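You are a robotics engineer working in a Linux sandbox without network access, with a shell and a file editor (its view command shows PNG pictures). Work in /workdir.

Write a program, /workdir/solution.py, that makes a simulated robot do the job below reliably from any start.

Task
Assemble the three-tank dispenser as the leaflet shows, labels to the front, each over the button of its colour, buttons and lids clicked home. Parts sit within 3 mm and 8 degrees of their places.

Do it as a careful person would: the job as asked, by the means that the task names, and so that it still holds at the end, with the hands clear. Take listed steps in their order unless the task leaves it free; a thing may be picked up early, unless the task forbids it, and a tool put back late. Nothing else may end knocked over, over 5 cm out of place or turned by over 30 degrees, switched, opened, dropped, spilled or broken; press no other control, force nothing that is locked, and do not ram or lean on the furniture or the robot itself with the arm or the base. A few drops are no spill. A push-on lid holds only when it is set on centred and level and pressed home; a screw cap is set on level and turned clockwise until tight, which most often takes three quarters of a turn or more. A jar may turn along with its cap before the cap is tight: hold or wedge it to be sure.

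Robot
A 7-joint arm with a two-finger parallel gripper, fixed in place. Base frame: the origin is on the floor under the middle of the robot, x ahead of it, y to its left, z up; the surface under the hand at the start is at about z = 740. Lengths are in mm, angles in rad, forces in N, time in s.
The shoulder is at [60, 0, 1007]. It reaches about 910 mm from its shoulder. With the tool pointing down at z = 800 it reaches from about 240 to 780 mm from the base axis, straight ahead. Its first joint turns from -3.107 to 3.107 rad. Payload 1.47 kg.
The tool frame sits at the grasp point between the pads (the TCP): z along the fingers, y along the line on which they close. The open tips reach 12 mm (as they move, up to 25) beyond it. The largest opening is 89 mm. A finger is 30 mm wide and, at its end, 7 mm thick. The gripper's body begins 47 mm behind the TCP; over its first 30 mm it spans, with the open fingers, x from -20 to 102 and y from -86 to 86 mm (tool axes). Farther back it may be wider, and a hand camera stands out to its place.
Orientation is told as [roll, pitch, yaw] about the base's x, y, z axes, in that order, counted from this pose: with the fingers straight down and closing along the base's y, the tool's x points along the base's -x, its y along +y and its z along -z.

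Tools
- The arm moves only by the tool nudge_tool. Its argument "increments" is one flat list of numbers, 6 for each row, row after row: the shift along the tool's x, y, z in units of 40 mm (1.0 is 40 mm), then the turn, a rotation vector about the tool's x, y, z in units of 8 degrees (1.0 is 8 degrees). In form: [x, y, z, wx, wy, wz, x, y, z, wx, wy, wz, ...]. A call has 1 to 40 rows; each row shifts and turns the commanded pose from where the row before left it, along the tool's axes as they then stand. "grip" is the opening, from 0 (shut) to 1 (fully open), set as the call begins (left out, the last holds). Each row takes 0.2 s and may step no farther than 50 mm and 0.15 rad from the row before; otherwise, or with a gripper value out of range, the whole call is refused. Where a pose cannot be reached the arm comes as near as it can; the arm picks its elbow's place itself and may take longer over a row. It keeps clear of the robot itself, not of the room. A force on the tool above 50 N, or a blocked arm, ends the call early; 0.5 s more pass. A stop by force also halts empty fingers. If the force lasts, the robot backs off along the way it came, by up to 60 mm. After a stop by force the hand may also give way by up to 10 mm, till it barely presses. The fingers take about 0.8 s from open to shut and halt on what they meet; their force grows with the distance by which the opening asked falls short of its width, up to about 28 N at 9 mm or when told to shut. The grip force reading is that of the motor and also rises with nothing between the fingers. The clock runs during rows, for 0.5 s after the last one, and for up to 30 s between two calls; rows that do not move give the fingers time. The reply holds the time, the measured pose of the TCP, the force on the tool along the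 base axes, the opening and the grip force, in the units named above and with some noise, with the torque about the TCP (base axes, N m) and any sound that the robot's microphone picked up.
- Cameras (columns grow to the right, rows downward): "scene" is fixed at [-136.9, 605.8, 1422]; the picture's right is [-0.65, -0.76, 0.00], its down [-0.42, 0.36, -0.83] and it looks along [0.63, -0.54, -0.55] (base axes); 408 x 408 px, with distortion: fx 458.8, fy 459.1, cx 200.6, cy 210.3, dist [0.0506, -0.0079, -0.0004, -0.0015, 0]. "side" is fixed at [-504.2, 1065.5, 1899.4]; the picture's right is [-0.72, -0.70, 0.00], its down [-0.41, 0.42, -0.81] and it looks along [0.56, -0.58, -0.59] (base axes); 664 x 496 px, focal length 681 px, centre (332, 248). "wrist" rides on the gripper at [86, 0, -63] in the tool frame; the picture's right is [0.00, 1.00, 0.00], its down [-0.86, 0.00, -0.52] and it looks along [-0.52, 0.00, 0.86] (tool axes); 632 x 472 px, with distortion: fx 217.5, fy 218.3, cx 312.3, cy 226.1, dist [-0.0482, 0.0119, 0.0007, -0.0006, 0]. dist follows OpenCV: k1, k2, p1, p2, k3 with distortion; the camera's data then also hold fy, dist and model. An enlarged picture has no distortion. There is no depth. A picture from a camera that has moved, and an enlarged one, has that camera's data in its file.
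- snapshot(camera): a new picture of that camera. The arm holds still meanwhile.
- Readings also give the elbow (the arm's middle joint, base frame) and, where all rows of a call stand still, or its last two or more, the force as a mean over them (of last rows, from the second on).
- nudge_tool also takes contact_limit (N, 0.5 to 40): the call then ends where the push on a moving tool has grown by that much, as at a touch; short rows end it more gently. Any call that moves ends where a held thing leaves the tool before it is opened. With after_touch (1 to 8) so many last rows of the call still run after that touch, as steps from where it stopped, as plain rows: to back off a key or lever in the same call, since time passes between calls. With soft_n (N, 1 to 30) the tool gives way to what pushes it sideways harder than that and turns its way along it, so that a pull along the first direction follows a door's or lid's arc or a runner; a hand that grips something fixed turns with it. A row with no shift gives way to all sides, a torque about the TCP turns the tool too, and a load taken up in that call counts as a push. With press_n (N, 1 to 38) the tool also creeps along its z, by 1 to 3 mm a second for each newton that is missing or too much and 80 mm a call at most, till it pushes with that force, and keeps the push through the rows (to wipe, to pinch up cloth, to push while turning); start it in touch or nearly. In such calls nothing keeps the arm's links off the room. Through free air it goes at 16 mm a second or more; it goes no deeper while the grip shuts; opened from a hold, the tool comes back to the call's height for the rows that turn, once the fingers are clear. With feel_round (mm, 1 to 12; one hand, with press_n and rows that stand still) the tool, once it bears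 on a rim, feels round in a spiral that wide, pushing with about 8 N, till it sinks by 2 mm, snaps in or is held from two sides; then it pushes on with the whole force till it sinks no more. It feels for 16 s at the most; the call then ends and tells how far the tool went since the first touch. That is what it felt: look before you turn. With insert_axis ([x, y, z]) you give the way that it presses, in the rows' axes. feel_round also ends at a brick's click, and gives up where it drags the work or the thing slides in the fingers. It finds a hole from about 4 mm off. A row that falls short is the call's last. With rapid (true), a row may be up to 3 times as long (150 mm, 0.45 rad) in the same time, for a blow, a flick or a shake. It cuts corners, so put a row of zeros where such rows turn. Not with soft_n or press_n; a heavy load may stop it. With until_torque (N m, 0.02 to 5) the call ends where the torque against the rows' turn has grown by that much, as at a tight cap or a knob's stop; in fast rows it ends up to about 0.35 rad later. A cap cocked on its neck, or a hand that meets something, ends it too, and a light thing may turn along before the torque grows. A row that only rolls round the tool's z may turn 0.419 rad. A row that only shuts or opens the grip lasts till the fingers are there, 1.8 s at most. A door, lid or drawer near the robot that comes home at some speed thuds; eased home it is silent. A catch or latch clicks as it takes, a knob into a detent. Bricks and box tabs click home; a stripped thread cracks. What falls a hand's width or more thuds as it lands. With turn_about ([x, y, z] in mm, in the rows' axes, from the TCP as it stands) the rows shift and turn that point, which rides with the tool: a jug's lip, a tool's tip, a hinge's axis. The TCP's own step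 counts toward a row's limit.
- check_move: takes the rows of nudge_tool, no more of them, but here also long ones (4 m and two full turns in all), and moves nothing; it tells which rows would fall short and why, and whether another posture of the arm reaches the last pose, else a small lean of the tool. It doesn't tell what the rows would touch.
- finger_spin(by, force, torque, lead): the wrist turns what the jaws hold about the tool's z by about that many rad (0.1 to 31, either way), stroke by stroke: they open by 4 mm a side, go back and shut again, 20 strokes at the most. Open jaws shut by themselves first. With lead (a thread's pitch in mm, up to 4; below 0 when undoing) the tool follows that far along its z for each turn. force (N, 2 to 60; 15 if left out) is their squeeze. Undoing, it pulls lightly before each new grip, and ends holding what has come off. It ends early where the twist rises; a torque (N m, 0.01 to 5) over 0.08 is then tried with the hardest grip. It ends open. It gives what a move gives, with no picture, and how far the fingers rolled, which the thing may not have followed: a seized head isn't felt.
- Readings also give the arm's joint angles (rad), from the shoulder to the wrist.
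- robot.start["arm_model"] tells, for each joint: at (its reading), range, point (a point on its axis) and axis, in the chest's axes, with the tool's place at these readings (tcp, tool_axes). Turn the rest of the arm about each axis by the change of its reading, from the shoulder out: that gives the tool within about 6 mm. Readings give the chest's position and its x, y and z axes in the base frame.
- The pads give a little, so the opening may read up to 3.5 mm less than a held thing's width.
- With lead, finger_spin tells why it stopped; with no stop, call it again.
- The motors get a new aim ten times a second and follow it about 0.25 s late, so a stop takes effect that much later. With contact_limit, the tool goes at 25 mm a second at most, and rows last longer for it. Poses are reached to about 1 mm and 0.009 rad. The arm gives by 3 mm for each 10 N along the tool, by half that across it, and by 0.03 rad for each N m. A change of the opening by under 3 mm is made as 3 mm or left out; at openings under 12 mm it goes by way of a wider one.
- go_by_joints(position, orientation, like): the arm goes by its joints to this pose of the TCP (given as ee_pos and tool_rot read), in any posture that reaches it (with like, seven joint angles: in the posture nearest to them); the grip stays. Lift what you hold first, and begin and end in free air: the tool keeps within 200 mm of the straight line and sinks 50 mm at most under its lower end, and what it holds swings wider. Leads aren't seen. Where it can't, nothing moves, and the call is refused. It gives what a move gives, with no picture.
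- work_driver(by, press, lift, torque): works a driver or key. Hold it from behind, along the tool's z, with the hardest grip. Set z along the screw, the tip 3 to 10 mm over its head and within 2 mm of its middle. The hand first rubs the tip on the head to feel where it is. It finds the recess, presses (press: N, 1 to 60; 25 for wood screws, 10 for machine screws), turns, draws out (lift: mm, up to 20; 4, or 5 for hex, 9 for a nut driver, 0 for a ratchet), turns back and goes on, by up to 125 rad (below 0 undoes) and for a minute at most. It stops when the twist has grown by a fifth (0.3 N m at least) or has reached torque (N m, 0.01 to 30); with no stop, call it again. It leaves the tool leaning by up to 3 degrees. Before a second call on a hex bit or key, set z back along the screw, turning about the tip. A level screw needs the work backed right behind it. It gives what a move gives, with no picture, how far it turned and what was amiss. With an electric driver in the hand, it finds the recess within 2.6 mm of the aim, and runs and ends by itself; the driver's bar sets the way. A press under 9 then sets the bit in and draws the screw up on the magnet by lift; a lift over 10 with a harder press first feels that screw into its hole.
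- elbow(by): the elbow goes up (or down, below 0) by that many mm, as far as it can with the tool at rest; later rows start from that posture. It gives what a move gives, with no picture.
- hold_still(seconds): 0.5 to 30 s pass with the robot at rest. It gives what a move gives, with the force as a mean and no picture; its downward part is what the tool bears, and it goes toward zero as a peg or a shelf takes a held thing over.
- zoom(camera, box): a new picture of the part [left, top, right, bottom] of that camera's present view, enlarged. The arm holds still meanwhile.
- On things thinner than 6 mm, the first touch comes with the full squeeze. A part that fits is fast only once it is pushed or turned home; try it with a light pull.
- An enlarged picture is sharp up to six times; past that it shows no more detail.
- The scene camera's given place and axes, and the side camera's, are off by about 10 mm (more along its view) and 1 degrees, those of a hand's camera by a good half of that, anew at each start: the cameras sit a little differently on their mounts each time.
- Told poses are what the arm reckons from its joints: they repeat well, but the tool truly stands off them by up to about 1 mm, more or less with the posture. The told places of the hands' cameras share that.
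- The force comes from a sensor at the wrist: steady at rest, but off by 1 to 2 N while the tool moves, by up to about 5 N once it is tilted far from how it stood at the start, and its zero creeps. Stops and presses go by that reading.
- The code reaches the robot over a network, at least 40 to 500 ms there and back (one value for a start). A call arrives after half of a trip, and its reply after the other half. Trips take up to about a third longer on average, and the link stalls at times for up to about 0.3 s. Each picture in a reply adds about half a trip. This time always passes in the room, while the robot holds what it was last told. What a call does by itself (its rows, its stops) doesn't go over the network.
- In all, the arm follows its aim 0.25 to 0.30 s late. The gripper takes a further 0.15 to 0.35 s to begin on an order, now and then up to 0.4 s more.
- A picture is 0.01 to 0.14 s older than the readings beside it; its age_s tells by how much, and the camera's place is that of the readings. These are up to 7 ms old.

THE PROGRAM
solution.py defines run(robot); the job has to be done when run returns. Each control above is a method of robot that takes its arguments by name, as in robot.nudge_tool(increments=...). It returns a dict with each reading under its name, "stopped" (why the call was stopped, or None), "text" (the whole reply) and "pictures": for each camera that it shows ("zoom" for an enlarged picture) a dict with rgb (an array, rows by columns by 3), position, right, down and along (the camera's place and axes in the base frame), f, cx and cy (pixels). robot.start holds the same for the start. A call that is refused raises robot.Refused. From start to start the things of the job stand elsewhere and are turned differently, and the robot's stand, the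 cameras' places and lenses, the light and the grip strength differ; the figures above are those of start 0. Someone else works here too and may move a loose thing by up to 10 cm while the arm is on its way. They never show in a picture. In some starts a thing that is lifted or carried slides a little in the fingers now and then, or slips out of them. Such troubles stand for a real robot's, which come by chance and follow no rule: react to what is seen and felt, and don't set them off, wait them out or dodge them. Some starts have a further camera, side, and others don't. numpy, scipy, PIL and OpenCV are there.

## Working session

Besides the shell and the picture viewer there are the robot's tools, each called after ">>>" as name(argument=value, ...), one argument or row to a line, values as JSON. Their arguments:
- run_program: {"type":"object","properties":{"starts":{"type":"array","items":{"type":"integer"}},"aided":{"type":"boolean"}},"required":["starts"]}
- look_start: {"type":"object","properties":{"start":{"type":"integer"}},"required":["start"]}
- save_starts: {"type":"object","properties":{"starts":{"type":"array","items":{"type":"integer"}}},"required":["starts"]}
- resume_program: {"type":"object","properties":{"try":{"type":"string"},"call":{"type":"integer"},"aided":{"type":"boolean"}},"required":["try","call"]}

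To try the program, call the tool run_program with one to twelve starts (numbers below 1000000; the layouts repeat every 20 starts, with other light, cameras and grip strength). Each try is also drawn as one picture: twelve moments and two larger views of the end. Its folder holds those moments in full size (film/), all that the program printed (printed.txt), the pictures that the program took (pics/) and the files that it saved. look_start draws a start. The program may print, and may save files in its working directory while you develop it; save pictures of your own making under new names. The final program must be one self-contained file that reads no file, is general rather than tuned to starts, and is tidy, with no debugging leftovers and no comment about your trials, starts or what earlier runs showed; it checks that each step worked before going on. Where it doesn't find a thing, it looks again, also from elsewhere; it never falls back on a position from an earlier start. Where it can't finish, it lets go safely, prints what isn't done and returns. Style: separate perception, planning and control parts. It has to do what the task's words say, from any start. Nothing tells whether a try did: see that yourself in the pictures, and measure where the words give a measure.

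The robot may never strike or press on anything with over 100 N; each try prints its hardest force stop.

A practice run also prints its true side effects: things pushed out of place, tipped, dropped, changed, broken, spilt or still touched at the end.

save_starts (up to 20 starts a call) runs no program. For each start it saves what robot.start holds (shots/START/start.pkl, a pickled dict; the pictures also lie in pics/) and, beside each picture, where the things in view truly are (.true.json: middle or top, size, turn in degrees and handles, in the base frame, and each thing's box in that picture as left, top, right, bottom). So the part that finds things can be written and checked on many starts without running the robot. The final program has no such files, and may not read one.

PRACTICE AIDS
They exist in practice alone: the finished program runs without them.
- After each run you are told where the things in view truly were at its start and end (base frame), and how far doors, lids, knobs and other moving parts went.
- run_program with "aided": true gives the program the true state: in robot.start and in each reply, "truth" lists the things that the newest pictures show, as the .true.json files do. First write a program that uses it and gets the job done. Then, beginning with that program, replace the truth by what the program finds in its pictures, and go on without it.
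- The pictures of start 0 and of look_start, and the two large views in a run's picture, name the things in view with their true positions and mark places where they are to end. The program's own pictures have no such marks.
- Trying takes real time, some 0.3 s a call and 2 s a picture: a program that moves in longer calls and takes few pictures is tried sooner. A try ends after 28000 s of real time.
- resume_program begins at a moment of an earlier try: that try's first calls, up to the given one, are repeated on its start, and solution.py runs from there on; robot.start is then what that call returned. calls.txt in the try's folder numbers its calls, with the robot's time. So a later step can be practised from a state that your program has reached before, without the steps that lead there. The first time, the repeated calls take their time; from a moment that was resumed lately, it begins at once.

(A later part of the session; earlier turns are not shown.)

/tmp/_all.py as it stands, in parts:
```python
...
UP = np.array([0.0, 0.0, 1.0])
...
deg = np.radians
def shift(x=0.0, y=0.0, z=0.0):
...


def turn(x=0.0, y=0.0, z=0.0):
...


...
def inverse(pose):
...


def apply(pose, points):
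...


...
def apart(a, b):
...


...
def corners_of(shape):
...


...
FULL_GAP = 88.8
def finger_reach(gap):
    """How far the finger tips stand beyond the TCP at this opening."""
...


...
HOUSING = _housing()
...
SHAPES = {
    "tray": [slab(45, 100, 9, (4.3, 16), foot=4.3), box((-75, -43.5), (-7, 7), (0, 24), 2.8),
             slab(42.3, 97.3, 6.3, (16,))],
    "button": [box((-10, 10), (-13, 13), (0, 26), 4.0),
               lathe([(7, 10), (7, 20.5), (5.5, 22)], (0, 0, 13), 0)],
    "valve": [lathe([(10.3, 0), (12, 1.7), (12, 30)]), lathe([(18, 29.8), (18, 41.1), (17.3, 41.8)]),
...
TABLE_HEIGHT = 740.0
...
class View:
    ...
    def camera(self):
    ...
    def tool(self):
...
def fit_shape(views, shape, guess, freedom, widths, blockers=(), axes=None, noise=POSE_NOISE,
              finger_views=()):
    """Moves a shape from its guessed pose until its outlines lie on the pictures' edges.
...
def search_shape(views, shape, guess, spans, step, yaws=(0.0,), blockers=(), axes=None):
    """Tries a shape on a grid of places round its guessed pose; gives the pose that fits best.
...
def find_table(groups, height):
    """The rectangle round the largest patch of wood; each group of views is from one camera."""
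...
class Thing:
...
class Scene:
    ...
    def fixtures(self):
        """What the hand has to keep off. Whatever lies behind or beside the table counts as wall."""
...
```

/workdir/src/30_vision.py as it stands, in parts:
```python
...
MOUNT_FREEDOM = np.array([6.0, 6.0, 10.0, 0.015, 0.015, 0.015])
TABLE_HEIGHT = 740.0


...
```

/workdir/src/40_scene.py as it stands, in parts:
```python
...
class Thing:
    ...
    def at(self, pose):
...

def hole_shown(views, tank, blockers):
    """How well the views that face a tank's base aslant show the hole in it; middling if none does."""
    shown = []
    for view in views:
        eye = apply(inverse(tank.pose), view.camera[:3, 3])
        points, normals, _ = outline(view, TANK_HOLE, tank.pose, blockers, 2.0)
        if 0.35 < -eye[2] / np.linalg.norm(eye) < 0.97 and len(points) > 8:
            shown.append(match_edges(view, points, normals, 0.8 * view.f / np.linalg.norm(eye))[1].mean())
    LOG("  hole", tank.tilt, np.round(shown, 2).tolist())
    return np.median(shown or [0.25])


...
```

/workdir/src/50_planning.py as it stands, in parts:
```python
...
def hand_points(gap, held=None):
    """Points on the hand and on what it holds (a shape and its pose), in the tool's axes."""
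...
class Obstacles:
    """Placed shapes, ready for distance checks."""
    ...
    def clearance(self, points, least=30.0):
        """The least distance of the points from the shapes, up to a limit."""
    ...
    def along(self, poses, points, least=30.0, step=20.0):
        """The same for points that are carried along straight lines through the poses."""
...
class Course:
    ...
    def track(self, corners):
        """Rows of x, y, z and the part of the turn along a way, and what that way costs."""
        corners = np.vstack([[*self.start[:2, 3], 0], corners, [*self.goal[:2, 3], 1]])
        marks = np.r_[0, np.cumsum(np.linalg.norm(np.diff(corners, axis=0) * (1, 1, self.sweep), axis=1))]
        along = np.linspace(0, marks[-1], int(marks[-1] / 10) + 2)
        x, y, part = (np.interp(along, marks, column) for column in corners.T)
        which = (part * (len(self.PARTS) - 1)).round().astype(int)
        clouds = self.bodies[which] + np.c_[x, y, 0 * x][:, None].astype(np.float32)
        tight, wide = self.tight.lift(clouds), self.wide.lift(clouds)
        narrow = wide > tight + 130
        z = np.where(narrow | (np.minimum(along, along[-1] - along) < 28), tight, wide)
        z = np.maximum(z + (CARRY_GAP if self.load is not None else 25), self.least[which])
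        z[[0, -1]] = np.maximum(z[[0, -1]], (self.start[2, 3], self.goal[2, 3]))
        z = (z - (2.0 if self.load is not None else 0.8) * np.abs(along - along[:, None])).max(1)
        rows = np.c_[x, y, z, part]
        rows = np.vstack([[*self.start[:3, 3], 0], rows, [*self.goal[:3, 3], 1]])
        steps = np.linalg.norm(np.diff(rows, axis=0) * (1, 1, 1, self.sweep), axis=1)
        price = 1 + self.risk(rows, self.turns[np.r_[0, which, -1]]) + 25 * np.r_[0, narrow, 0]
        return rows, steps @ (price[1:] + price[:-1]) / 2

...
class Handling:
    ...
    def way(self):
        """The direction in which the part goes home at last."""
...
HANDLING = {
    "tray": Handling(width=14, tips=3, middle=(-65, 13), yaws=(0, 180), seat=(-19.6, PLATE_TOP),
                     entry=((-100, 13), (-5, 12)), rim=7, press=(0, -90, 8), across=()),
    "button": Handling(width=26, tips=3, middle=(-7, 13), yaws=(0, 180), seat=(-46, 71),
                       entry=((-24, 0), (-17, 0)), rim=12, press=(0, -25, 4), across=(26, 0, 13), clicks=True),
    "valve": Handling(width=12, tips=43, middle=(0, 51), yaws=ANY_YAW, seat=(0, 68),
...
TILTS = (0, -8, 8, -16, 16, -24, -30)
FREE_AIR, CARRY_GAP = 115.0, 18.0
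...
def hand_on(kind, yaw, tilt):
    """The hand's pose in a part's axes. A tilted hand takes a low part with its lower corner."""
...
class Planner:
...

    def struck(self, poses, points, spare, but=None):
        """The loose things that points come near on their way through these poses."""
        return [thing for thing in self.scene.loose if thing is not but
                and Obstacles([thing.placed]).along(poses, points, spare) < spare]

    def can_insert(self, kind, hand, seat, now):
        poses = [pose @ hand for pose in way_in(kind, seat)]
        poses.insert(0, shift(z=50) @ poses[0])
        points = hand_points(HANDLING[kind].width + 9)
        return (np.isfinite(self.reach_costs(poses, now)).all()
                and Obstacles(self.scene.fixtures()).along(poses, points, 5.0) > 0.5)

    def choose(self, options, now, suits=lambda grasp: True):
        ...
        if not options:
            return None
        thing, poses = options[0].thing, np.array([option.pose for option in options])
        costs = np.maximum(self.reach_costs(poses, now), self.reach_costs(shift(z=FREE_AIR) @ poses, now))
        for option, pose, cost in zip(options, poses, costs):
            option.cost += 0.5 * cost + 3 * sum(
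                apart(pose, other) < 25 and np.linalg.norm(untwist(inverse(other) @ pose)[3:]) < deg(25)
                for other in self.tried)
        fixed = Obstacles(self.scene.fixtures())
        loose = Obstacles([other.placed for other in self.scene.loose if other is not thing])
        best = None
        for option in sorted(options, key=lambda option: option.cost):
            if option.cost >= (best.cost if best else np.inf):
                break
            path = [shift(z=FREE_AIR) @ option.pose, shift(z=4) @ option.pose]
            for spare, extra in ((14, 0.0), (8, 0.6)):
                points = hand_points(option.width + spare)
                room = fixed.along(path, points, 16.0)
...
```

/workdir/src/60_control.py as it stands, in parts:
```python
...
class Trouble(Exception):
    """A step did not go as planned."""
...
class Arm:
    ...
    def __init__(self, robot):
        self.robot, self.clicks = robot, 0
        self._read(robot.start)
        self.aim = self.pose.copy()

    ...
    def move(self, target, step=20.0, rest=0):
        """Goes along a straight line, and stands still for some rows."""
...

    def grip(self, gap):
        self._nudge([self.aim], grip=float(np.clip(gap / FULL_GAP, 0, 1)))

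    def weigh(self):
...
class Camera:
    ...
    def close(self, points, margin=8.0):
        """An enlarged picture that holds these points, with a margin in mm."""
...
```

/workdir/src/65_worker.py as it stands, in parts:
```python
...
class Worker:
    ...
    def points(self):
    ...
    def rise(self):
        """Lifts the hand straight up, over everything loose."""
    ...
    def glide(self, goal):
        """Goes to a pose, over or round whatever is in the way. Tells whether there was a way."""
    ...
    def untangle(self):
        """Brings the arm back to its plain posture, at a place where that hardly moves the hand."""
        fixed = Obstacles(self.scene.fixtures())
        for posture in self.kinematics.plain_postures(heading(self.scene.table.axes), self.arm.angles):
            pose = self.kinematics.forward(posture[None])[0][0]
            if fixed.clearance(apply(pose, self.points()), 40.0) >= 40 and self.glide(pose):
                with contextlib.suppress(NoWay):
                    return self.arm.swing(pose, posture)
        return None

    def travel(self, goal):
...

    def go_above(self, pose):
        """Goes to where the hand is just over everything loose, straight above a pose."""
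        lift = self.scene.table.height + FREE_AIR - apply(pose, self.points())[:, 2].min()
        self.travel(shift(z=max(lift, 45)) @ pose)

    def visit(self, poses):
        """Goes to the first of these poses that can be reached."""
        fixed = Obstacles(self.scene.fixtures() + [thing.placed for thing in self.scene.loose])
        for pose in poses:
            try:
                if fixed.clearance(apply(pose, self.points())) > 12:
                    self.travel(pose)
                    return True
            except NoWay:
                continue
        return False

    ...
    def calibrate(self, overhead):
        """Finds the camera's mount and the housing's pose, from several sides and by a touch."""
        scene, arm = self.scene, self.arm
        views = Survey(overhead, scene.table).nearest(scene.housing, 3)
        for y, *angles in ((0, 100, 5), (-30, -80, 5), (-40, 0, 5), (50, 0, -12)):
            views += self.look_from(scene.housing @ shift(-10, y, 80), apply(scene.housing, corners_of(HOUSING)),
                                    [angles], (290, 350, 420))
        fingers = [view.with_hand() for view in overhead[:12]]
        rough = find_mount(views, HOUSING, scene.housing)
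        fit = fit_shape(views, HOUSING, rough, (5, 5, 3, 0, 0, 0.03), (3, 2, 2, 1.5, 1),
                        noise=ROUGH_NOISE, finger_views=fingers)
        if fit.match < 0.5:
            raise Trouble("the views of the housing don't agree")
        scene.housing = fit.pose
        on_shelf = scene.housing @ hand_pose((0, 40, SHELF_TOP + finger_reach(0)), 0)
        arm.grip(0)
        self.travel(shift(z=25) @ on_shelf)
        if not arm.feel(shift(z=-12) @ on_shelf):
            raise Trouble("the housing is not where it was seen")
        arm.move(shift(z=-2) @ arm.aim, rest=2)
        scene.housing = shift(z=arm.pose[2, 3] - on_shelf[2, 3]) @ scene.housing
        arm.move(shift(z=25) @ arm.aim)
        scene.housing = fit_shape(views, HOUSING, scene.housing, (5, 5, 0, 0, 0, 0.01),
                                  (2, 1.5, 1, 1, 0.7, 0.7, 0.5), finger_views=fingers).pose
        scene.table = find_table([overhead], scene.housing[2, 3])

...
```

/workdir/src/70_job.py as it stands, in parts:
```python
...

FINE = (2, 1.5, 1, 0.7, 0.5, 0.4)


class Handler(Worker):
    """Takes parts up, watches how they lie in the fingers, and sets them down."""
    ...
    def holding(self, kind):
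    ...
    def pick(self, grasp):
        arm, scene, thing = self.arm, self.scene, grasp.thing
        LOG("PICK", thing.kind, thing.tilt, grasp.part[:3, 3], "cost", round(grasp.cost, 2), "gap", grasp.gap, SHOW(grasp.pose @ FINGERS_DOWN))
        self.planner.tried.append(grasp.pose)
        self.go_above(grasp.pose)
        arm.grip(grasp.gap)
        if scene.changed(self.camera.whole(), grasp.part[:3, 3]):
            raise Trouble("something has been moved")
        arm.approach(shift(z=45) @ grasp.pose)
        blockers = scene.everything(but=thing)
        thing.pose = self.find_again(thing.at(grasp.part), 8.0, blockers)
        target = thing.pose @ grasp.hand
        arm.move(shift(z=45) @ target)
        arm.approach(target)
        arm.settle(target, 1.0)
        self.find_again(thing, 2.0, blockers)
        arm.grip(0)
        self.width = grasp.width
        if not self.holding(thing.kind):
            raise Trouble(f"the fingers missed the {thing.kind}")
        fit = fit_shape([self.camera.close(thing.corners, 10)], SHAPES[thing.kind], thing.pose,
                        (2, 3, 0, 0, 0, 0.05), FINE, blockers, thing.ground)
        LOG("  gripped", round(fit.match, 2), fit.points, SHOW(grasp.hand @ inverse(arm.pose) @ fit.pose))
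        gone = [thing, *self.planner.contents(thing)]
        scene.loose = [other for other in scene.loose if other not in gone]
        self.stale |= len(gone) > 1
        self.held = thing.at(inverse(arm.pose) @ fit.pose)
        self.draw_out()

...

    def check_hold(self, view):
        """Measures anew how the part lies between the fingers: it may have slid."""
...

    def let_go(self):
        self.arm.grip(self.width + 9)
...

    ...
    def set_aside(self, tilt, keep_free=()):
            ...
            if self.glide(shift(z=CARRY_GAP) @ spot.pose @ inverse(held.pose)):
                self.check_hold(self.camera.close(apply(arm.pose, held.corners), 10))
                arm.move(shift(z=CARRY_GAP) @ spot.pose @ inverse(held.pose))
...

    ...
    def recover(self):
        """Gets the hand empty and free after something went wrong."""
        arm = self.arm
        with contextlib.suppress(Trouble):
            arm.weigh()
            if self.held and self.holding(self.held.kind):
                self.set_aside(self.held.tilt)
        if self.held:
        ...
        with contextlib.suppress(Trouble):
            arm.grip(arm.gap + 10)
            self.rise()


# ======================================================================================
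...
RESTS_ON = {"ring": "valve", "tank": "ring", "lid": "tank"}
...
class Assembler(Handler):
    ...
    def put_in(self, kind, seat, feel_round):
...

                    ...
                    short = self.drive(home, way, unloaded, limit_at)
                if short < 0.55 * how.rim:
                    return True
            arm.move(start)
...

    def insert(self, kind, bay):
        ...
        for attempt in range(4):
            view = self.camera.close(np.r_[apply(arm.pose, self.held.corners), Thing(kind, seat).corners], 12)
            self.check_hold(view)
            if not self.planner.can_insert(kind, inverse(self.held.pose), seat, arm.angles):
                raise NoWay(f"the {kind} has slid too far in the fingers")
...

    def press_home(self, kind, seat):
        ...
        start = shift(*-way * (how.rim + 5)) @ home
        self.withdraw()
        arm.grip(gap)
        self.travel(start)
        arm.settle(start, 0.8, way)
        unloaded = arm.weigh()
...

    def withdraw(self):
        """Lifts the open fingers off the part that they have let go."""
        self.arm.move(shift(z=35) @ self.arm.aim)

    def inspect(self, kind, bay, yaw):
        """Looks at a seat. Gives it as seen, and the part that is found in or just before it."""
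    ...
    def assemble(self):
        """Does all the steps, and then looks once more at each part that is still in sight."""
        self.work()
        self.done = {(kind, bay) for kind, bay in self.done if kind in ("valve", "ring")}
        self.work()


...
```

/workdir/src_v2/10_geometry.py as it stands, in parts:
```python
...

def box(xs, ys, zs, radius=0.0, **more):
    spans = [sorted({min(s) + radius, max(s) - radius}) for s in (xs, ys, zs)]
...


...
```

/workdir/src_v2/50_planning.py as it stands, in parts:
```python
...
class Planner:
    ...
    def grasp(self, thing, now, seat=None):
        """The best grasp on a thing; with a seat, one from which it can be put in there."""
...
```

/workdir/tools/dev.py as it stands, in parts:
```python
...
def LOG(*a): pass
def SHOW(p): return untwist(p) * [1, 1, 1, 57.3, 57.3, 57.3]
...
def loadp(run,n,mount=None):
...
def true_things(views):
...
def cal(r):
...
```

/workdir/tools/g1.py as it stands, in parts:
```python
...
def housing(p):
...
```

```bash
cd /workdir; python3 - <<'E'
def sub(p,*pairs):
    s=open(p).read()
    for a,b in pairs:
        assert s.count(a)==1,(p,a,s.count(a))
        s=s.replace(a,b)
    open(p,'w').write(s)
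open('tools/sub.py','w').write('''def sub(p,*pairs):
    p='/workdir/src/'+p; s=open(p).read()
    for a,b in pairs:
        assert s.count(a)==1,(p,a,s.count(a))
        s=s.replace(a,b)
    open(p,'w').write(s)
''')
exec(open('tools/sub.py').read())
s=open('src/65_worker.py').read()
old=s[s.index('        scene.housing = fit.pose\n        on_shelf'):s.index('        scene.table = find_table([overhead], scene.housing[2, 3])')]
sub('65_worker.py',
 (old,'''        fit = fit_shape(views, HOUSING, fit.pose, (5, 5, 3, 0, 0, 0.01), (2, 1.5, 1, 1), finger_views=fingers)
        sunk = TABLE_HEIGHT - fit.pose[2, 3]   # within the pictures' error, the told height is the better one
        scene.housing = fit_shape(views, HOUSING, shift(z=sunk * (abs(sunk) < 3)) @ fit.pose, (5, 5, 0, 0, 0, 0.01),
                                  (1.5, 1, 1, 0.7, 0.7, 0.5), finger_views=fingers).pose
'''),
 ('''the housing's pose, from several sides and by a touch."""
        scene, arm = self.scene, self.arm
''','''the housing's pose, from several sides."""
        scene = self.scene
'''),
 ('''                self.rise()
                self.arm.grip(FULL_GAP)
''','''                self.rise()
'''),
 ('''        arm = self.arm
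        course = self.planner.course(''','''        arm = self.arm
        if self.planner.room_at(goal, arm.gap) < 0.5:
            LOG("  NOWAY no room", goal[:3, 3])
            return False
        course = self.planner.course('''),
 ('''    def go_above(self, pose):
        """Goes to where the hand is just over everything loose, straight above a pose."""
        lift = self.scene.table.height + FREE_AIR - apply(pose, self.points())[:, 2].min()
        self.travel(shift(z=max(lift, 45)) @ pose)
''','''    def travel_with(self, goal, gap):
        """Takes the empty hand to a pose and an opening. On the way it has the narrower one."""
        self.rise()
        if gap < self.arm.gap:
            self.arm.grip(gap)
        self.travel(goal)
        if gap > self.arm.gap + 1:
            self.arm.grip(gap)
'''),
 ('''        fixed = Obstacles(self.scene.fixtures() + [thing.placed for thing in self.scene.loose])
        for pose in poses:
            try:
                if fixed.clearance(apply(pose, self.points())) > 12:
''','''        for pose in poses:
            try:
                if self.planner.room_at(pose, self.arm.gap) > 12:
'''),
 ('''        fixed = Obstacles(self.scene.fixtures())
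        for posture''','''        for posture'''),
 ('if fixed.clearance(apply(pose, self.points()), 40.0) >= 40 and self.glide(pose):','if self.planner.room_at(pose, self.arm.gap) >= 40 and self.glide(pose):'),
)
sub('50_planning.py',
 ('''    def struck(self''','''    def room_at(self, pose, gap):
        """How far the hand keeps from everything at this pose, up to a limit."""
        placed = self.scene.fixtures() + [thing.placed for thing in self.scene.loose]
        return Obstacles(placed).clearance(apply(pose, hand_points(gap)), 40.0)

    def struck(self'''),
 ('''        narrow = wide > tight + 130
        z = np.where(narrow | (np.minimum(along, along[-1] - along) < 28), tight, wide)
''','''        near_end = np.minimum(along, along[-1] - along) < 28
        end = np.where(along < 28, 0, -1)
        level = np.array([self.start[2, 3], self.goal[2, 3]])[end]
        tight = np.where(near_end & (tight[end] > level + 400), level, tight)   # it starts or ends by a wall
        narrow = wide > tight + 130
        z = np.where(narrow | near_end, tight, wide)
'''))
sub('60_control.py',
 ('self.robot, self.clicks = robot, 0','self.robot, self.clicks, self.squeezing = robot, 0, False'),
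 ('''    def grip(self, gap):
''','''    def grip(self, gap):
        self.squeezing = gap == 0
'''))
s=open('src/70_job.py').read()
old=s[s.index('    def check_hold(self, view):'):s.index('    def let_go(self):')]
sub('70_job.py',
 ('''        self.go_above(grasp.pose)
        arm.grip(grasp.gap)
''','''        lift = scene.table.height + FREE_AIR - apply(grasp.pose, hand_points(grasp.gap))[:, 2].min()
        self.travel_with(shift(z=max(lift, 45)) @ grasp.pose, grasp.gap)
'''),
 (old,'''    def check_hold(self, also=np.zeros((0, 3))):
        """Measures anew how the part lies between the fingers: it may have slid.

        Gives the picture, which shows some further points as well.
        """
        held, shape, built = self.held, SHAPES[self.held.kind], self.scene.built()
        if not self.holding(held.kind):
            raise Trouble(f"the {held.kind} has left the fingers")
        corners = apply(self.arm.pose, held.corners)
        view = self.camera.close(np.r_[corners, corners - 12 * UP, also], 10)
        pads, before = view.tool @ shift(z=15), view.tool @ held.pose
        freedom = (1.5, 0.4, 1.5, 0.005, 0.04, 0.04 if held.kind == "lid" else 0.004)
        sunk = shift(*-8 * UP) @ pads
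        slid = search_shape([view], shape, shift(*-8 * UP) @ before, (13, 13, 0), 1.0, deg(np.arange(-24, 25, 3)),
                            built, sunk @ turn(x=np.pi / 2))
        fit, other = (fit_shape([view], shape, guess, freedom, FINE, built, pads, 0.0) for guess in (before, slid))
        LOG("  hold", round(fit.match, 2), fit.points, SHOW(inverse(before) @ fit.pose), "| slid", round(other.match, 2), other.points, SHOW(inverse(before) @ other.pose), "SLID" * bool(other.match > fit.match + 0.07))
        held.pose = inverse(view.tool) @ (other if other.match > fit.match + 0.07 else fit).pose
        return view

'''),
 ("self.check_hold(self.camera.close(apply(arm.pose, held.corners), 10))","self.check_hold()"),
 ('''            arm.grip(arm.gap + 10)
''','''            if arm.squeezing:
                arm.grip(arm.gap + 9)
'''),
 ('''            view = self.camera.close(np.r_[apply(arm.pose, self.held.corners), Thing(kind, seat).corners], 12)
            self.check_hold(view)
''','''            view = self.check_hold(Thing(kind, seat).corners)
'''),
 ('''                if short < 0.55 * how.rim:
''','''                if short < -2.5:   # it has slid in the fingers, or missed its seat
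                    self.check_hold()
                    short = (seat - arm.pose @ self.held.pose)[:3, 3] @ way
                if -2.5 < short < 0.55 * how.rim:
'''),
 ('''        self.withdraw()
        arm.grip(gap)
        self.travel(start)
''','''        arm.move(shift(z=35) @ arm.aim)
        self.travel_with(start, gap)
'''),
 ('''    def withdraw(self):
        """Lifts the open fingers off the part that they have let go."""
        self.arm.move(shift(z=35) @ self.arm.aim)

''',''),
 ('''each part that is still in sight."""''','''each part that has nothing on it."""'''),
 ('''if kind in ("valve", "ring")}''','''if kind in RESTS_ON.values()}'''),
)
sub('50_planning.py',
 ('''        points = hand_points(HANDLING[kind].width + 9)
        return (np.isfinite''','''        points = hand_points(HANDLING[kind].width + 9)
        if kind == "button" and apply(hand, (0, 0, finger_reach(HANDLING[kind].width)))[2] > 10:
            return False   # the pads have to bear on it in line with its stem
        return (np.isfinite'''))
E
cat > /tmp/a.py <<'E'
exec(open('/workdir/tools/dev.py').read())
print([(t,round(apply(hand_on('button',0,deg(t)),(0,0,finger_reach(26)))[2],1)) for t in TILTS])
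# offline check of the hold test on all logged holds
import time
for r in ['runs/021_start7','runs/019_start2','runs/018_start5']:
    rig=cal(r)[0]; last=None
    for l in open(r+'/log.txt'):
        m=re.match(r'#(\d+) zoom',l)
        if m: last=int(m[1])
        if l.startswith('PICK'): kind=l.split()[1]
        if l.startswith('  gripped'): g=last
        if l.startswith('  hold'):
            v0,view=loadp(r,g,rig),loadp(r,last,rig)
            T=[t for t in true_things([v0]) if t.kind==kind]; th=min(T,key=lambda t:apart(t.pose,v0.tool))
            shape=SHAPES[kind]; f0=fit_shape([v0],shape,th.pose,(2,2,0,0,0,.05),FINE); hp=inverse(v0.tool)@f0.pose
            pads,before=view.tool@shift(z=15),view.tool@hp; built=[(HOUSING,cal(r)[1])]
            freedom = (1.5, 0.4, 1.5, 0.005, 0.04, 0.04 if kind == "lid" else 0.004); t0=time.time()
            slid = search_shape([view], shape, shift(*-8 * UP) @ before, (13, 13, 0), 1.0, deg(np.arange(-24, 25, 3)), built, shift(*-8 * UP) @ pads @ turn(x=np.pi / 2))
            fit, other = (fit_shape([view], shape, guess, freedom, FINE, built, pads, 0.0) for guess in (before, slid))
            d=SHOW(inverse(fit.pose)@other.pose)
            if np.abs(d).max()>1.5: print(r[5:],last,kind,round(fit.match,2),fit.points,'|',round(other.match,2),other.points,SHOW(inverse(before)@other.pose).round(1),round(time.time()-t0,1))
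E
python3 /tmp/a.py
```

```text
[(0, np.float64(3.0)), (-8, np.float64(5.1)), (8, np.float64(5.1)), (-16, np.float64(7.1)), (16, np.float64(7.1)), (-24, np.float64(9.1)), (-30, np.float64(10.5))]
021_start7 93 tray 0.38 222 | 0.84 235 [-5.4 -0.1 -8.  -0.2 -7.2 -0.1] 0.2
021_start7 126 button 1.0 55 | 0.96 82 [ -4.3   0.2   9.1  -0.1 -26.4  -0.1] 0.1
021_start7 239 button 0.18 55 | 0.68 69 [ 17.4   0.2   8.   -0.4 -23.1   0.1] 0.1
021_start7 508 button 0.27 102 | 0.46 115 [ 12.6   0.4   2.3   0.3 -20.8   1.2] 0.2
021_start7 558 button 0.3 93 | 0.55 102 [ 12.5   0.8   2.2  -0.4 -21.   -0. ] 0.2
021_start7 646 valve 0.76 98 | 0.89 93 [-0.3 -0.5 -1.5  0.1 -0.  -0. ] 0.2
021_start7 806 ring 0.76 155 | 0.53 227 [  8.7  -7.9 -24.7  -5.7  -6.1  -0. ] 0.2
021_start7 883 ring 0.84 173 | 0.78 179 [  2.1   2.2  -3.8  17.8 -16.9  -0. ] 0.3
021_start7 944 tank 0.82 171 | 0.78 169 [ 0.   0.9 -0.2  3.3 -0.  -0.1] 0.2
019_start2 121 button 1.0 55 | 0.94 81 [ -4.5  -0.7   9.2   0.2 -25.8  -0. ] 0.1
019_start2 147 button 0.99 54 | 0.96 80 [ -4.1  -0.5   8.7   0.3 -25.9   0. ] 0.1
019_start2 175 button 1.0 55 | 0.97 80 [ -4.8   0.    9.6   0.1 -25.9   0.1] 0.1
019_start2 296 ring 0.83 150 | 0.82 150 [-2.6  1.5 -3.2  1.1  2.  -0. ] 0.2
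019_start2 331 ring 0.82 146 | 0.82 145 [ 3.1 -1.5 -3.3 -0.9 -1.8  0. ] 0.3
019_start2 367 ring 0.86 151 | 0.85 153 [ 2.2 -0.6 -2.9 -0.4 -1.6 -0. ] 0.2
018_start5 162 button 0.99 56 | 0.87 79 [ -4.1  -0.1   9.2  -0.1 -22.8  -0.1] 0.1
018_start5 190 button 1.0 56 | 0.87 80 [ -5.    0.   10.4  -0.1 -24.4  -0.1] 0.1
018_start5 261 valve 0.86 91 | 0.84 95 [ 1.4  0.5  2.9 -0.1  0.5 -0. ] 0.2
018_start5 315 ring 0.86 154 | 0.77 163 [ -7.8  -3.   -9.  -10.7  27.8   0. ] 0.2
018_start5 363 ring 0.84 155 | 0.72 164 [  8.8   2.2  -5.9   7.4 -29.8  -0. ] 0.2
018_start5 418 ring 0.81 144 | 0.77 144 [ 5.1  1.  -3.7  0.6 -2.4 -0. ] 0.3
```

```bash
cd /workdir; python3 - <<'E'
exec(open('tools/sub.py').read())
s=open('src/70_job.py').read()
old=s[s.index('    def check_hold(self'):s.index('    def let_go(self):')]
sub('70_job.py',(old,'''    def check_hold(self, also=np.zeros((0, 3)), toward=-UP):
        """Measures anew how the part lies between the fingers: it may have slid one way.

        Gives the picture, which shows some further points as well.
        """
        held = self.held
        if not self.holding(held.kind):
            raise Trouble(f"the {held.kind} has left the fingers")
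        corners = apply(self.arm.pose, held.corners)
        view = self.camera.close(np.r_[corners, corners + 12 * toward, also], 10)
        held.pose = inverse(view.tool) @ find_in_fingers(view, held, toward, self.scene.built())
        return view

'''),
('''                    self.check_hold()
                    short''','''                    self.check_hold(toward=-way)
                    short'''),
('''FINE = (2, 1.5, 1, 0.7, 0.5, 0.4)


''',''))
sub('30_vision.py',("TABLE_HEIGHT = 740.0\n","FINE = (2, 1.5, 1, 0.7, 0.5, 0.4)   # how far edges are looked for, round by round, from close by\nTABLE_HEIGHT = 740.0\n"))
sub('40_scene.py',('''def hole_shown(''','''def find_in_fingers(view, held, toward, blockers):
    """The pose of a held part, which may have slid one way and, if it hangs to one side, tipped."""
    shape, before, pads = SHAPES[held.kind], view.tool @ held.pose, view.tool @ shift(z=15)
    across = pads[:3, 1]
    axes = shift(*pads[:3, 3] + 9 * toward)
    axes[:3, :3] = Rotation.align_vectors([across, toward], [UP, (1, 0, 0)], [1e3, 1])[0].as_matrix()
    lever = np.linalg.norm((apply(before, corners_of(shape).mean(0)) - pads[:3, 3])[:2])
    swing = 24 if lever > 22 or not toward[2] else 6
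    slid = search_shape([view], shape, shift(*9 * toward) @ before, (13, 2, 0), 1.0,
                        deg(np.arange(-swing, swing + 1, 3)), blockers, axes)
    freedom = (1.5, 0.4, 1.5, 0.005, 0.04, 0.04 if held.kind == "lid" else 0.004)
    fit, other = (fit_shape([view], shape, guess, freedom, FINE, blockers, pads, 0.0) for guess in (before, slid))
    LOG("  hold", round(fit.match, 2), fit.points, SHOW(inverse(before) @ fit.pose), "| slid", round(other.match, 2), other.points, SHOW(inverse(before) @ other.pose), "SLID" * bool(other.match > fit.match + 0.07))
    return (other if other.match > fit.match + 0.07 else fit).pose


def hole_shown('''))
sub('50_planning.py',('''        if kind == "button" and apply(hand, (0, 0, finger_reach(HANDLING[kind].width)))[2] > 10:
''','''        if kind == "button" and apply(hand, points)[:, 2].min() > 9:
'''))
E
cat > tools/hold.py <<'E'
exec(open('/workdir/tools/dev.py').read())
out=[]
def LOG(*a): out[:]=a
for r in sys.argv[1:]:
    rig=cal(r)[0]; last=None
    for l in open(r+'/log.txt'):
        m=re.match(r'#(\d+) zoom',l)
        if m: last=int(m[1])
        if l.startswith('PICK'): kind=l.split()[1]
        if l.startswith('  gripped'): g=last
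        if l.startswith('  hold'):
            v0,view=loadp(r,g,rig),loadp(r,last,rig)
            T=[t for t in true_things([v0]) if t.kind==kind]; th=min(T,key=lambda t:apart(t.pose,v0.tool))
            f0=fit_shape([v0],SHAPES[kind],th.pose,(2,2,0,0,0,.05),FINE)
            find_in_fingers(view,th.at(inverse(v0.tool)@f0.pose),-UP,[(HOUSING,cal(r)[1])])
            if np.abs(out[3]-out[7]).max()>1.5: print(r[5:],last,kind,*out[1:])
E
python3 tools/hold.py runs/021_start7 runs/019_start2 runs/018_start5
```

```text
021_start7 93 tray 0.38 222 [-3.94  0.07 -2.13 -0.08  1.15  0.04] | slid 0.69 232 [-5.   -0.   -8.07 -0.21 -7.47 -0.1 ] SLID
021_start7 239 button 0.18 55 [ 0.34  0.01 -1.11 -0.01 -0.63  0.  ] | slid 0.47 75 [  5.81   0.3    3.68  -0.47 -24.41   0.13] SLID
021_start7 508 button 0.27 102 [ 0.22 -0.1  -2.08  0.03 -2.99  0.16] | slid 0.35 105 [-1.3  -0.39 -6.4   0.08 -7.85  0.42] SLID
021_start7 558 button 0.3 93 [0.44 1.11 1.17 0.01 1.31 0.01] | slid 0.3 90 [-1.75  1.   -3.94 -0.03 -3.48 -0.02] 
021_start7 646 valve 0.76 98 [-1.27 -1.82  1.66  0.1  -0.01  0.  ] | slid 0.89 93 [-0.35 -0.47 -1.49  0.1  -0.03 -0.  ] SLID
```

```bash
cd /workdir; python3 - <<'E'
exec(open('tools/sub.py').read())
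sub('40_scene.py',('''    lever = np.linalg.norm((apply(before, corners_of(shape).mean(0)) - pads[:3, 3])[:2])
    swing = 24 if lever > 22 or not toward[2] else 6
''','''    lever = np.linalg.norm((apply(before, middle_of(shape)) - pads[:3, 3])[:2])
    swing = 24 if lever > 18 or abs(toward[2]) < 0.5 else 6
'''))
sub('10_geometry.py',('''def box(xs''','''def middle_of(shape):
    corners = corners_of(shape)
    return (corners.min(0) + corners.max(0)) / 2


def box(xs'''))
E
python3 tools/hold.py runs/021_start7 | head -2;  tools/build.sh tools/devlog.py
```

```text
021_start7 93 tray 0.38 222 [-3.94  0.07 -2.13 -0.08  1.15  0.04] | slid 0.69 232 [-5.   -0.   -8.07 -0.21 -7.47 -0.1 ] SLID
021_start7 239 button 0.18 55 [ 0.34  0.01 -1.11 -0.01 -0.63  0.  ] | slid 0.99 34 [  0.09  -0.07 -19.4   -0.01  -1.13  -0.01] SLID
```

>>> run_program(
  starts=[0,1,3,4,6,8],
  aided=true,
)

```text
start 0: the program ran to its end; ended at 1036 s after 614 calls; force stops 0; side effects: none; picture: runs/022_start0/film.png
truly, at the start (base frame, mm): drip tray middle [389.0, 252.0, 752.0], turned -90.0 degrees; valve middle [565.0, -281.0, 770.0], turned -42.0 degrees; seal ring middle [609.0, 182.0, 744.0], turned -131.0 degrees; green label tank middle [624.0, 259.0, 785.0], turned -110.0 degrees; valve middle [444.0, -61.0, 770.0], turned -110.0 degrees; seal ring middle [650.0, 98.0, 744.0], turned -12.0 degrees; yellow label tank middle [508.0, 134.0, 785.0], turned -65.0 degrees; valve middle [359.0, -106.0, 770.0], turned 175.0 degrees; seal ring middle [433.0, 106.0, 744.0], turned 165.0 degrees; pink label tank middle [541.0, 374.0, 785.0], turned -121.0 degrees; green push button middle [387.0, -326.0, 753.0], turned -69.0 degrees; tank lid middle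 [385.0, -176.0, 752.0], turned -136.0 degrees; yellow push button middle [443.0, -314.0, 753.0], turned -86.0 degrees; tank lid middle [492.0, -243.0, 752.0], turned -107.0 degrees; pink push button middle [422.0, -248.0, 753.0], turned -103.0 degrees; tank lid middle [439.0, -430.0, 752.0], turned 105.0 degrees
truly, at the end (base frame, mm): drip tray middle [516.0, -56.0, 757.0], turned -90.0 degrees; valve middle [551.0, 24.0, 838.0], turned 11.0 degrees; seal ring middle [550.0, -55.0, 854.0], turned 125.0 degrees; green label tank middle [551.0, 24.0, 903.0], turned -90.0 degrees; valve middle [550.0, -55.0, 838.0], turned 102.0 degrees; seal ring middle [550.0, 24.0, 854.0], turned 3.0 degrees; yellow label tank middle [551.0, -55.0, 903.0], turned -90.0 degrees; valve middle [550.0, -135.0, 838.0], turned 39.0 degrees; seal ring middle [550.0, -135.0, 854.0], turned 0.0 degrees; pink label tank middle [551.0, -135.0, 903.0], turned -91.0 degrees; green push button middle [510.0, 25.0, 824.0], turned -90.0 degrees; tank lid middle [551.0, -55.0, 954.0], turned -179.0 degrees; yellow push button middle [510.0, -55.0, 824.0], turned -90.0 degrees; tank lid middle [551.0, -135.0, 954.0], turned 179.0 degrees; pink push button middle [510.0, -135.0, 824.0], turned -90.0 degrees; tank lid middle [551.0, 24.0, 954.0], turned -180.0 degrees
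The dispenser is assembled.

start 1: the program ran to its end; ended at 1083 s after 663 calls; force stops 0; side effects: none; picture: runs/022_start1/film.png
truly, at the start (base frame, mm): drip tray middle [465.0, 166.0, 752.0], turned -123.0 degrees; valve middle [486.0, -112.0, 770.0], turned 154.0 degrees; seal ring middle [740.0, 1.0, 744.0], turned 137.0 degrees; green label tank middle [661.0, 223.0, 785.0], turned -108.0 degrees; valve middle [619.0, -279.0, 770.0], turned 161.0 degrees; seal ring middle [729.0, 81.0, 744.0], turned 6.0 degrees; yellow label tank middle [618.0, 123.0, 785.0], turned -77.0 degrees; valve middle [678.0, -90.0, 770.0], turned -132.0 degrees; seal ring middle [523.0, 344.0, 744.0], turned -175.0 degrees; pink label tank middle [596.0, 339.0, 785.0], turned 62.0 degrees; green push button middle [465.0, -384.0, 753.0], turned -86.0 degrees; tank lid middle [498.0, -238.0, 752.0], turned -98.0 degrees; yellow push button middle [388.0, -316.0, 753.0], turned -85.0 degrees; tank lid middle [529.0, -337.0, 752.0], turned -104.0 degrees; pink push button middle [428.0, -257.0, 753.0], turned -66.0 degrees; tank lid middle [559.0, -420.0, 752.0], turned -118.0 degrees
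truly, at the end (base frame, mm): drip tray middle [566.0, -56.0, 757.0], turned -90.0 degrees; valve middle [600.0, 25.0, 838.0], turned 11.0 degrees; seal ring middle [600.0, -135.0, 854.0], turned 92.0 degrees; green label tank middle [601.0, 25.0, 903.0], turned -91.0 degrees; valve middle [600.0, -56.0, 838.0], turned 153.0 degrees; seal ring middle [600.0, -56.0, 854.0], turned -53.0 degrees; yellow label tank middle [601.0, -56.0, 903.0], turned -90.0 degrees; valve middle [600.0, -135.0, 838.0], turned 51.0 degrees; seal ring middle [600.0, 25.0, 854.0], turned -174.0 degrees; pink label tank middle [601.0, -135.0, 903.0], turned -90.0 degrees; green push button middle [560.0, 25.0, 824.0], turned -90.0 degrees; tank lid middle [601.0, -56.0, 954.0], turned -90.0 degrees; yellow push button middle [560.0, -55.0, 824.0], turned -90.0 degrees; tank lid middle [601.0, 25.0, 954.0], turned -1.0 degrees; pink push button middle [560.0, -135.0, 824.0], turned -90.0 degrees; tank lid middle [601.0, -135.0, 954.0], turned 180.0 degrees
The dispenser is assembled.

start 3: the program ran to its end; ended at 1195 s after 816 calls; force stops 0; side effects: none; picture: runs/022_start3/film.png
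truly, at the start (base frame, mm): drip tray middle [417.0, 374.0, 752.0], turned 67.0 degrees; valve middle [516.0, -446.0, 770.0], turned 100.0 degrees; seal ring middle [358.0, 147.0, 744.0], turned -113.0 degrees; green label tank middle [558.0, 285.0, 785.0], turned -84.0 degrees; valve middle [384.0, 54.0, 770.0], turned -15.0 degrees; seal ring middle [677.0, 201.0, 744.0], turned -118.0 degrees; yellow label tank middle [543.0, 195.0, 785.0], turned 70.0 degrees; valve middle [564.0, -292.0, 770.0], turned 11.0 degrees; seal ring middle [670.0, 279.0, 744.0], turned 148.0 degrees; pink label tank middle [648.0, 390.0, 785.0], turned 152.0 degrees; green push button middle [445.0, -209.0, 753.0], turned -95.0 degrees; tank lid middle [549.0, -219.0, 752.0], turned -126.0 degrees; yellow push button middle [347.0, -343.0, 753.0], turned -107.0 degrees; tank lid middle [447.0, -300.0, 752.0], turned -65.0 degrees; pink push button middle [345.0, -235.0, 753.0], turned -114.0 degrees; tank lid middle [408.0, -411.0, 752.0], turned -102.0 degrees
truly, at the end (base frame, mm): drip tray middle [516.0, -6.0, 757.0], turned -90.0 degrees; valve middle [550.0, 75.0, 838.0], turned 169.0 degrees; seal ring middle [550.0, 74.0, 854.0], turned -98.0 degrees; green label tank middle [550.0, 75.0, 903.0], turned -90.0 degrees; valve middle [550.0, -5.0, 838.0], turned 147.0 degrees; seal ring middle [549.0, -85.0, 854.0], turned -177.0 degrees; yellow label tank middle [550.0, -5.0, 903.0], turned -90.0 degrees; valve middle [549.0, -85.0, 838.0], turned 11.0 degrees; seal ring middle [550.0, -5.0, 854.0], turned 44.0 degrees; pink label tank middle [648.0, 390.0, 785.0], turned 152.0 degrees; green push button middle [510.0, 75.0, 824.0], turned -90.0 degrees; tank lid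 middle [549.0, -219.0, 752.0], turned -126.0 degrees; yellow push button middle [510.0, -5.0, 824.0], turned -90.0 degrees; tank lid middle [550.0, -5.0, 954.0], turned -90.0 degrees; pink push button middle [510.0, -85.0, 824.0], turned -90.0 degrees; tank lid middle [550.0, 75.0, 954.0], turned 0.0 degrees
Not done: right tank, right lid

start 4: the program ran to its end; ended at 1044 s after 721 calls; force stops 0; side effects: none; picture: runs/022_start4/film.png
truly, at the start (base frame, mm): drip tray middle [458.0, 247.0, 752.0], turned -114.0 degrees; valve middle [710.0, -110.0, 770.0], turned -68.0 degrees; seal ring middle [425.0, 36.0, 744.0], turned 145.0 degrees; green label tank middle [670.0, 307.0, 785.0], turned 66.0 degrees; valve middle [604.0, -222.0, 770.0], turned -150.0 degrees; seal ring middle [688.0, 55.0, 744.0], turned 148.0 degrees; yellow label tank middle [612.0, 214.0, 785.0], turned -61.0 degrees; valve middle [468.0, -47.0, 770.0], turned -163.0 degrees; seal ring middle [520.0, 423.0, 744.0], turned 50.0 degrees; pink label tank middle [728.0, 392.0, 785.0], turned 94.0 degrees; green push button middle [406.0, -157.0, 753.0], turned -109.0 degrees; tank lid middle [480.0, -221.0, 752.0], turned -71.0 degrees; yellow push button middle [402.0, -264.0, 753.0], turned -60.0 degrees; tank lid middle [483.0, -303.0, 752.0], turned -104.0 degrees; pink push button middle [388.0, -211.0, 753.0], turned -85.0 degrees; tank lid middle [601.0, -342.0, 752.0], turned 51.0 degrees
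truly, at the end (base frame, mm): drip tray middle [566.0, -5.0, 757.0], turned -90.0 degrees; valve middle [599.0, -85.0, 838.0], turned -110.0 degrees; seal ring middle [600.0, 74.0, 854.0], turned 174.0 degrees; green label tank middle [601.0, 74.0, 903.0], turned -90.0 degrees; valve middle [600.0, -6.0, 838.0], turned -168.0 degrees; seal ring middle [599.0, -85.0, 854.0], turned 14.0 degrees; yellow label tank middle [601.0, -6.0, 903.0], turned -90.0 degrees; valve middle [600.0, 74.0, 838.0], turned -45.0 degrees; seal ring middle [600.0, -6.0, 854.0], turned -22.0 degrees; pink label tank middle [728.0, 392.0, 785.0], turned 94.0 degrees; green push button middle [560.0, 75.0, 824.0], turned -90.0 degrees; tank lid middle [468.0, 10.0, 752.0], turned -40.0 degrees; yellow push button middle [560.0, -5.0, 824.0], turned -90.0 degrees; tank lid middle [601.0, 74.0, 954.0], turned 0.0 degrees; pink push button middle [560.0, -85.0, 824.0], turned -90.0 degrees; tank lid middle [601.0, -6.0, 954.0], turned 0.0 degrees
Not done: right tank, right lid

start 6: the program ran to its end; ended at 1120 s after 714 calls; force stops 0; side effects: none; picture: runs/022_start6/film.png
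truly, at the start (base frame, mm): drip tray middle [398.0, 239.0, 752.0], turned -93.0 degrees; seal ring middle [527.0, 283.0, 744.0], turned 166.0 degrees; green label tank middle [627.0, 348.0, 785.0], turned -61.0 degrees; valve middle [521.0, -356.0, 770.0], turned -84.0 degrees; seal ring middle [647.0, 80.0, 744.0], turned -80.0 degrees; yellow label tank middle [622.0, 184.0, 785.0], turned -93.0 degrees; valve middle [344.0, -486.0, 770.0], turned -148.0 degrees; seal ring middle [326.0, 17.0, 744.0], turned -147.0 degrees; pink label tank middle [619.0, 441.0, 785.0], turned -172.0 degrees; green push button middle [334.0, -270.0, 753.0], turned -121.0 degrees; tank lid middle [505.0, -223.0, 752.0], turned -131.0 degrees; yellow push button middle [290.0, -373.0, 753.0], turned -95.0 degrees; tank lid middle [438.0, -314.0, 752.0], turned -91.0 degrees; pink push button middle [330.0, -67.0, 753.0], turned -95.0 degrees; tank lid middle [454.0, -382.0, 752.0], turned -93.0 degrees
truly, at the end (base frame, mm): drip tray middle [466.0, -6.0, 757.0], turned -90.0 degrees; valve middle [500.0, -85.0, 838.0], turned -79.0 degrees; seal ring middle [499.0, 74.0, 854.0], turned 165.0 degrees; green label tank middle [500.0, 74.0, 903.0], turned -90.0 degrees; valve middle [500.0, -5.0, 838.0], turned -79.0 degrees; seal ring middle [500.0, -85.0, 854.0], turned -125.0 degrees; yellow label tank middle [500.0, -6.0, 903.0], turned -90.0 degrees; valve middle [500.0, 74.0, 838.0], turned -57.0 degrees; seal ring middle [499.0, -5.0, 854.0], turned 166.0 degrees; pink label tank middle [501.0, -84.0, 903.0], turned -91.0 degrees; green push button middle [460.0, 75.0, 824.0], turned -90.0 degrees; tank lid middle [501.0, -84.0, 954.0], turned 179.0 degrees; yellow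 push button middle [460.0, -5.0, 824.0], turned -90.0 degrees; tank lid middle [500.0, -6.0, 954.0], turned -89.0 degrees; pink push button middle [460.0, -85.0, 824.0], turned -90.0 degrees; tank lid middle [500.0, 74.0, 954.0], turned 1.0 degrees
The dispenser is assembled.

start 8: the program ran to its end; ended at 821 s after 557 calls; force stops 0; side effects: none; picture: runs/022_start8/film.png
truly, at the start (base frame, mm): drip tray middle [364.0, 204.0, 752.0], turned -10.0 degrees; seal ring middle [298.0, -102.0, 744.0], turned 66.0 degrees; green label tank middle [590.0, 226.0, 785.0], turned -133.0 degrees; valve middle [482.0, -298.0, 770.0], turned -66.0 degrees; seal ring middle [403.0, 430.0, 744.0], turned -41.0 degrees; yellow label tank middle [557.0, 124.0, 785.0], turned -103.0 degrees; valve middle [443.0, -559.0, 770.0], turned -10.0 degrees; seal ring middle [351.0, 27.0, 744.0], turned -40.0 degrees; pink label tank middle [602.0, 359.0, 785.0], turned -74.0 degrees; green push button middle [335.0, -302.0, 753.0], turned -70.0 degrees; tank lid middle [409.0, -262.0, 752.0], turned -88.0 degrees; yellow push button middle [297.0, -390.0, 753.0], turned -111.0 degrees; tank lid middle [405.0, -353.0, 752.0], turned -80.0 degrees; pink push button middle [311.0, -191.0, 753.0], turned -87.0 degrees; tank lid middle [400.0, -435.0, 752.0], turned -94.0 degrees
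truly, at the end (base frame, mm): drip tray middle [466.0, -55.0, 757.0], turned -90.0 degrees; valve middle [500.0, -135.0, 838.0], turned -34.0 degrees; seal ring middle [500.0, -135.0, 854.0], turned 51.0 degrees; green label tank middle [501.0, 25.0, 903.0], turned -90.0 degrees; valve middle [500.0, -56.0, 838.0], turned -67.0 degrees; seal ring middle [500.0, 25.0, 854.0], turned -54.0 degrees; yellow label tank middle [500.0, -56.0, 903.0], turned -89.0 degrees; valve middle [500.0, 25.0, 838.0], turned 79.0 degrees; seal ring middle [500.0, -56.0, 854.0], turned -85.0 degrees; pink label tank middle [500.0, -135.0, 903.0], turned -90.0 degrees; green push button middle [460.0, 25.0, 824.0], turned -90.0 degrees; tank lid middle [500.0, -56.0, 954.0], turned -89.0 degrees; yellow push button middle [460.0, -55.0, 824.0], turned -90.0 degrees; tank lid middle [501.0, 25.0, 954.0], turned 0.0 degrees; pink push button middle [460.0, -135.0, 824.0], turned -90.0 degrees; tank lid middle [500.0, -135.0, 954.0], turned -89.0 degrees
The dispenser is assembled.
```

```bash
cd /workdir; python3 tools/sum.py runs/022_*; for s in 3 4; do grep "^SURVEY" runs/022_start$s/log.txt | tail -1 | cut -c1-300;  grep "^  tank" runs/022_start$s/log.txt | tr '\n' ' '; echo; done
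```

```text
## runs/022_start0 END real 940 cpu 53 calls 614 swings 10 surveys 1
  59 tray 1|ASIDE valve 0 
  80 tray 1|ASIDE valve 0 
## runs/022_start1 END real 1015 cpu 68 calls 663 swings 11 surveys 2
  62 tray 1|ASIDE valve 0 
  271 valve 2|TROUBLE valve 2 the valve is no longer where it was
## runs/022_start3 END real 1097 cpu 119 calls 816 swings 20 surveys 5
  51 |  NOWAY [628.06 454.98 910.53] False+
  62 tray 1|ASIDE valve 0 
  174 button 1|SLID 0.64 48 [-0.18 -0.    0.3  -0.02  0.03  0.01] | slid 0.77 76 [  1.87  -0.05   2.4    0.   -26
  198 button 1|TROUBLE button 1 the button doesn't go in
  199 button 1|ASIDE button 0 
  250 button 1|  NOWAY [628.61 454.58 910.53] False++
  471 ring 1|TROUBLE ring 1 there is no clear way
  473 ring 1|ASIDE ring 0 
  473 ring 1|  NOWAY [535.1 397.2 783. ] True
  473 ring 1|ASIDE ring 0 
  473 ring 1|  NOWAY [534.94 428.12 783.  ] True
  473 ring 1|ASIDE ring 0 
  473 ring 1|  NOWAY [504.97 398.1  783.  ] True
  473 ring 1|ASIDE ring 0 
  473 ring 1|  NOWAY [474.99 368.07 783.  ] True
  473 ring 1|ASIDE ring 0 
  473 ring 1|  NOWAY [504.94 428.1  783.  ] True
  473 ring 1|ASIDE ring 0 
  473 ring 1|  NOWAY [445.07 278.05 783.  ] True++
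  648 tank 2|TROUBLE tank 2 no tank for the right bay is in sight
  690 tank 2|  NOWAY [628.14 454.64 910.53] False+
  690 tank 2|TROUBLE tank 2 no tank for the right bay is in sight
  729 lid 0|  NOWAY [628.01 454.91 910.53] False+
## runs/022_start4 END real 987 cpu 85 calls 721 swings 16 surveys 4
  54 |  NOWAY [678.19 435.48 910.53] False++
  68 tray 1|ASIDE valve 0 
  117 tray 1|SLID 0.56 213 [-0.55 -0.16 -2.05 -0.2   1.38  0.07] | slid 0.77 212 [-0.45  0.18 -3.79  0.02  3.05
  162 button 0|  NOWAY [544.38  74.5  920.07] True
  499 tank 2|TROUBLE tank 2 no tank for the right bay is in sight
  538 tank 2|  NOWAY [678.21 435.59 910.53] False++
  541 tank 2|TROUBLE tank 2 no tank for the right bay is in sight
  577 lid 0|  NOWAY [678.69 436.37 910.53] False++
  593 lid 0|TROUBLE lid 0 stopped in row 22: the held thing left the tool
  631 lid 0|  NOWAY [678.   435.13 910.53] False++
## runs/022_start6 END real 1051 cpu 91 calls 714 swings 12 surveys 3
  62 tray 1|ASIDE button 0 
  177 button 2|TROUBLE button 2 the button is no longer where it was
  312 valve 2|TROUBLE valve 2 the valve is no longer where it was
## runs/022_start8 END real 792 cpu 48 calls 557 swings 4 surveys 1
SURVEY [('tank', 0, 648.0, 391.0, 0.77), ('lid', 0, 410.0, -410.0, 0.84), ('lid', 0, 551.0, -218.0, 0.82), ('lid', 0, 448.0, -299.0, 0.82)]
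  tank 0 1.4771557863621618   tank 0 0.4829308789771931   tank 0 None   tank 0 0.48362246721974106   tank 0 None   tank 0 1.4283059569881613   tank 0 0.4842088437200248   tank 0 None   tank 0 1.425766021892741   tank 0 None   tank 0 None 
SURVEY [('tank', 180, 728.0, 392.0, 0.77), ('lid', 0, 601.0, -342.0, 0.86), ('lid', 0, 482.0, -304.0, 0.82), ('lid', 0, 468.0, 10.0, 0.79)]
  tank 0 0.46134270873139865   tank 0 1.5514853515907014   tank 0 None   tank 0 None   tank 0 None   tank 0 None 
```

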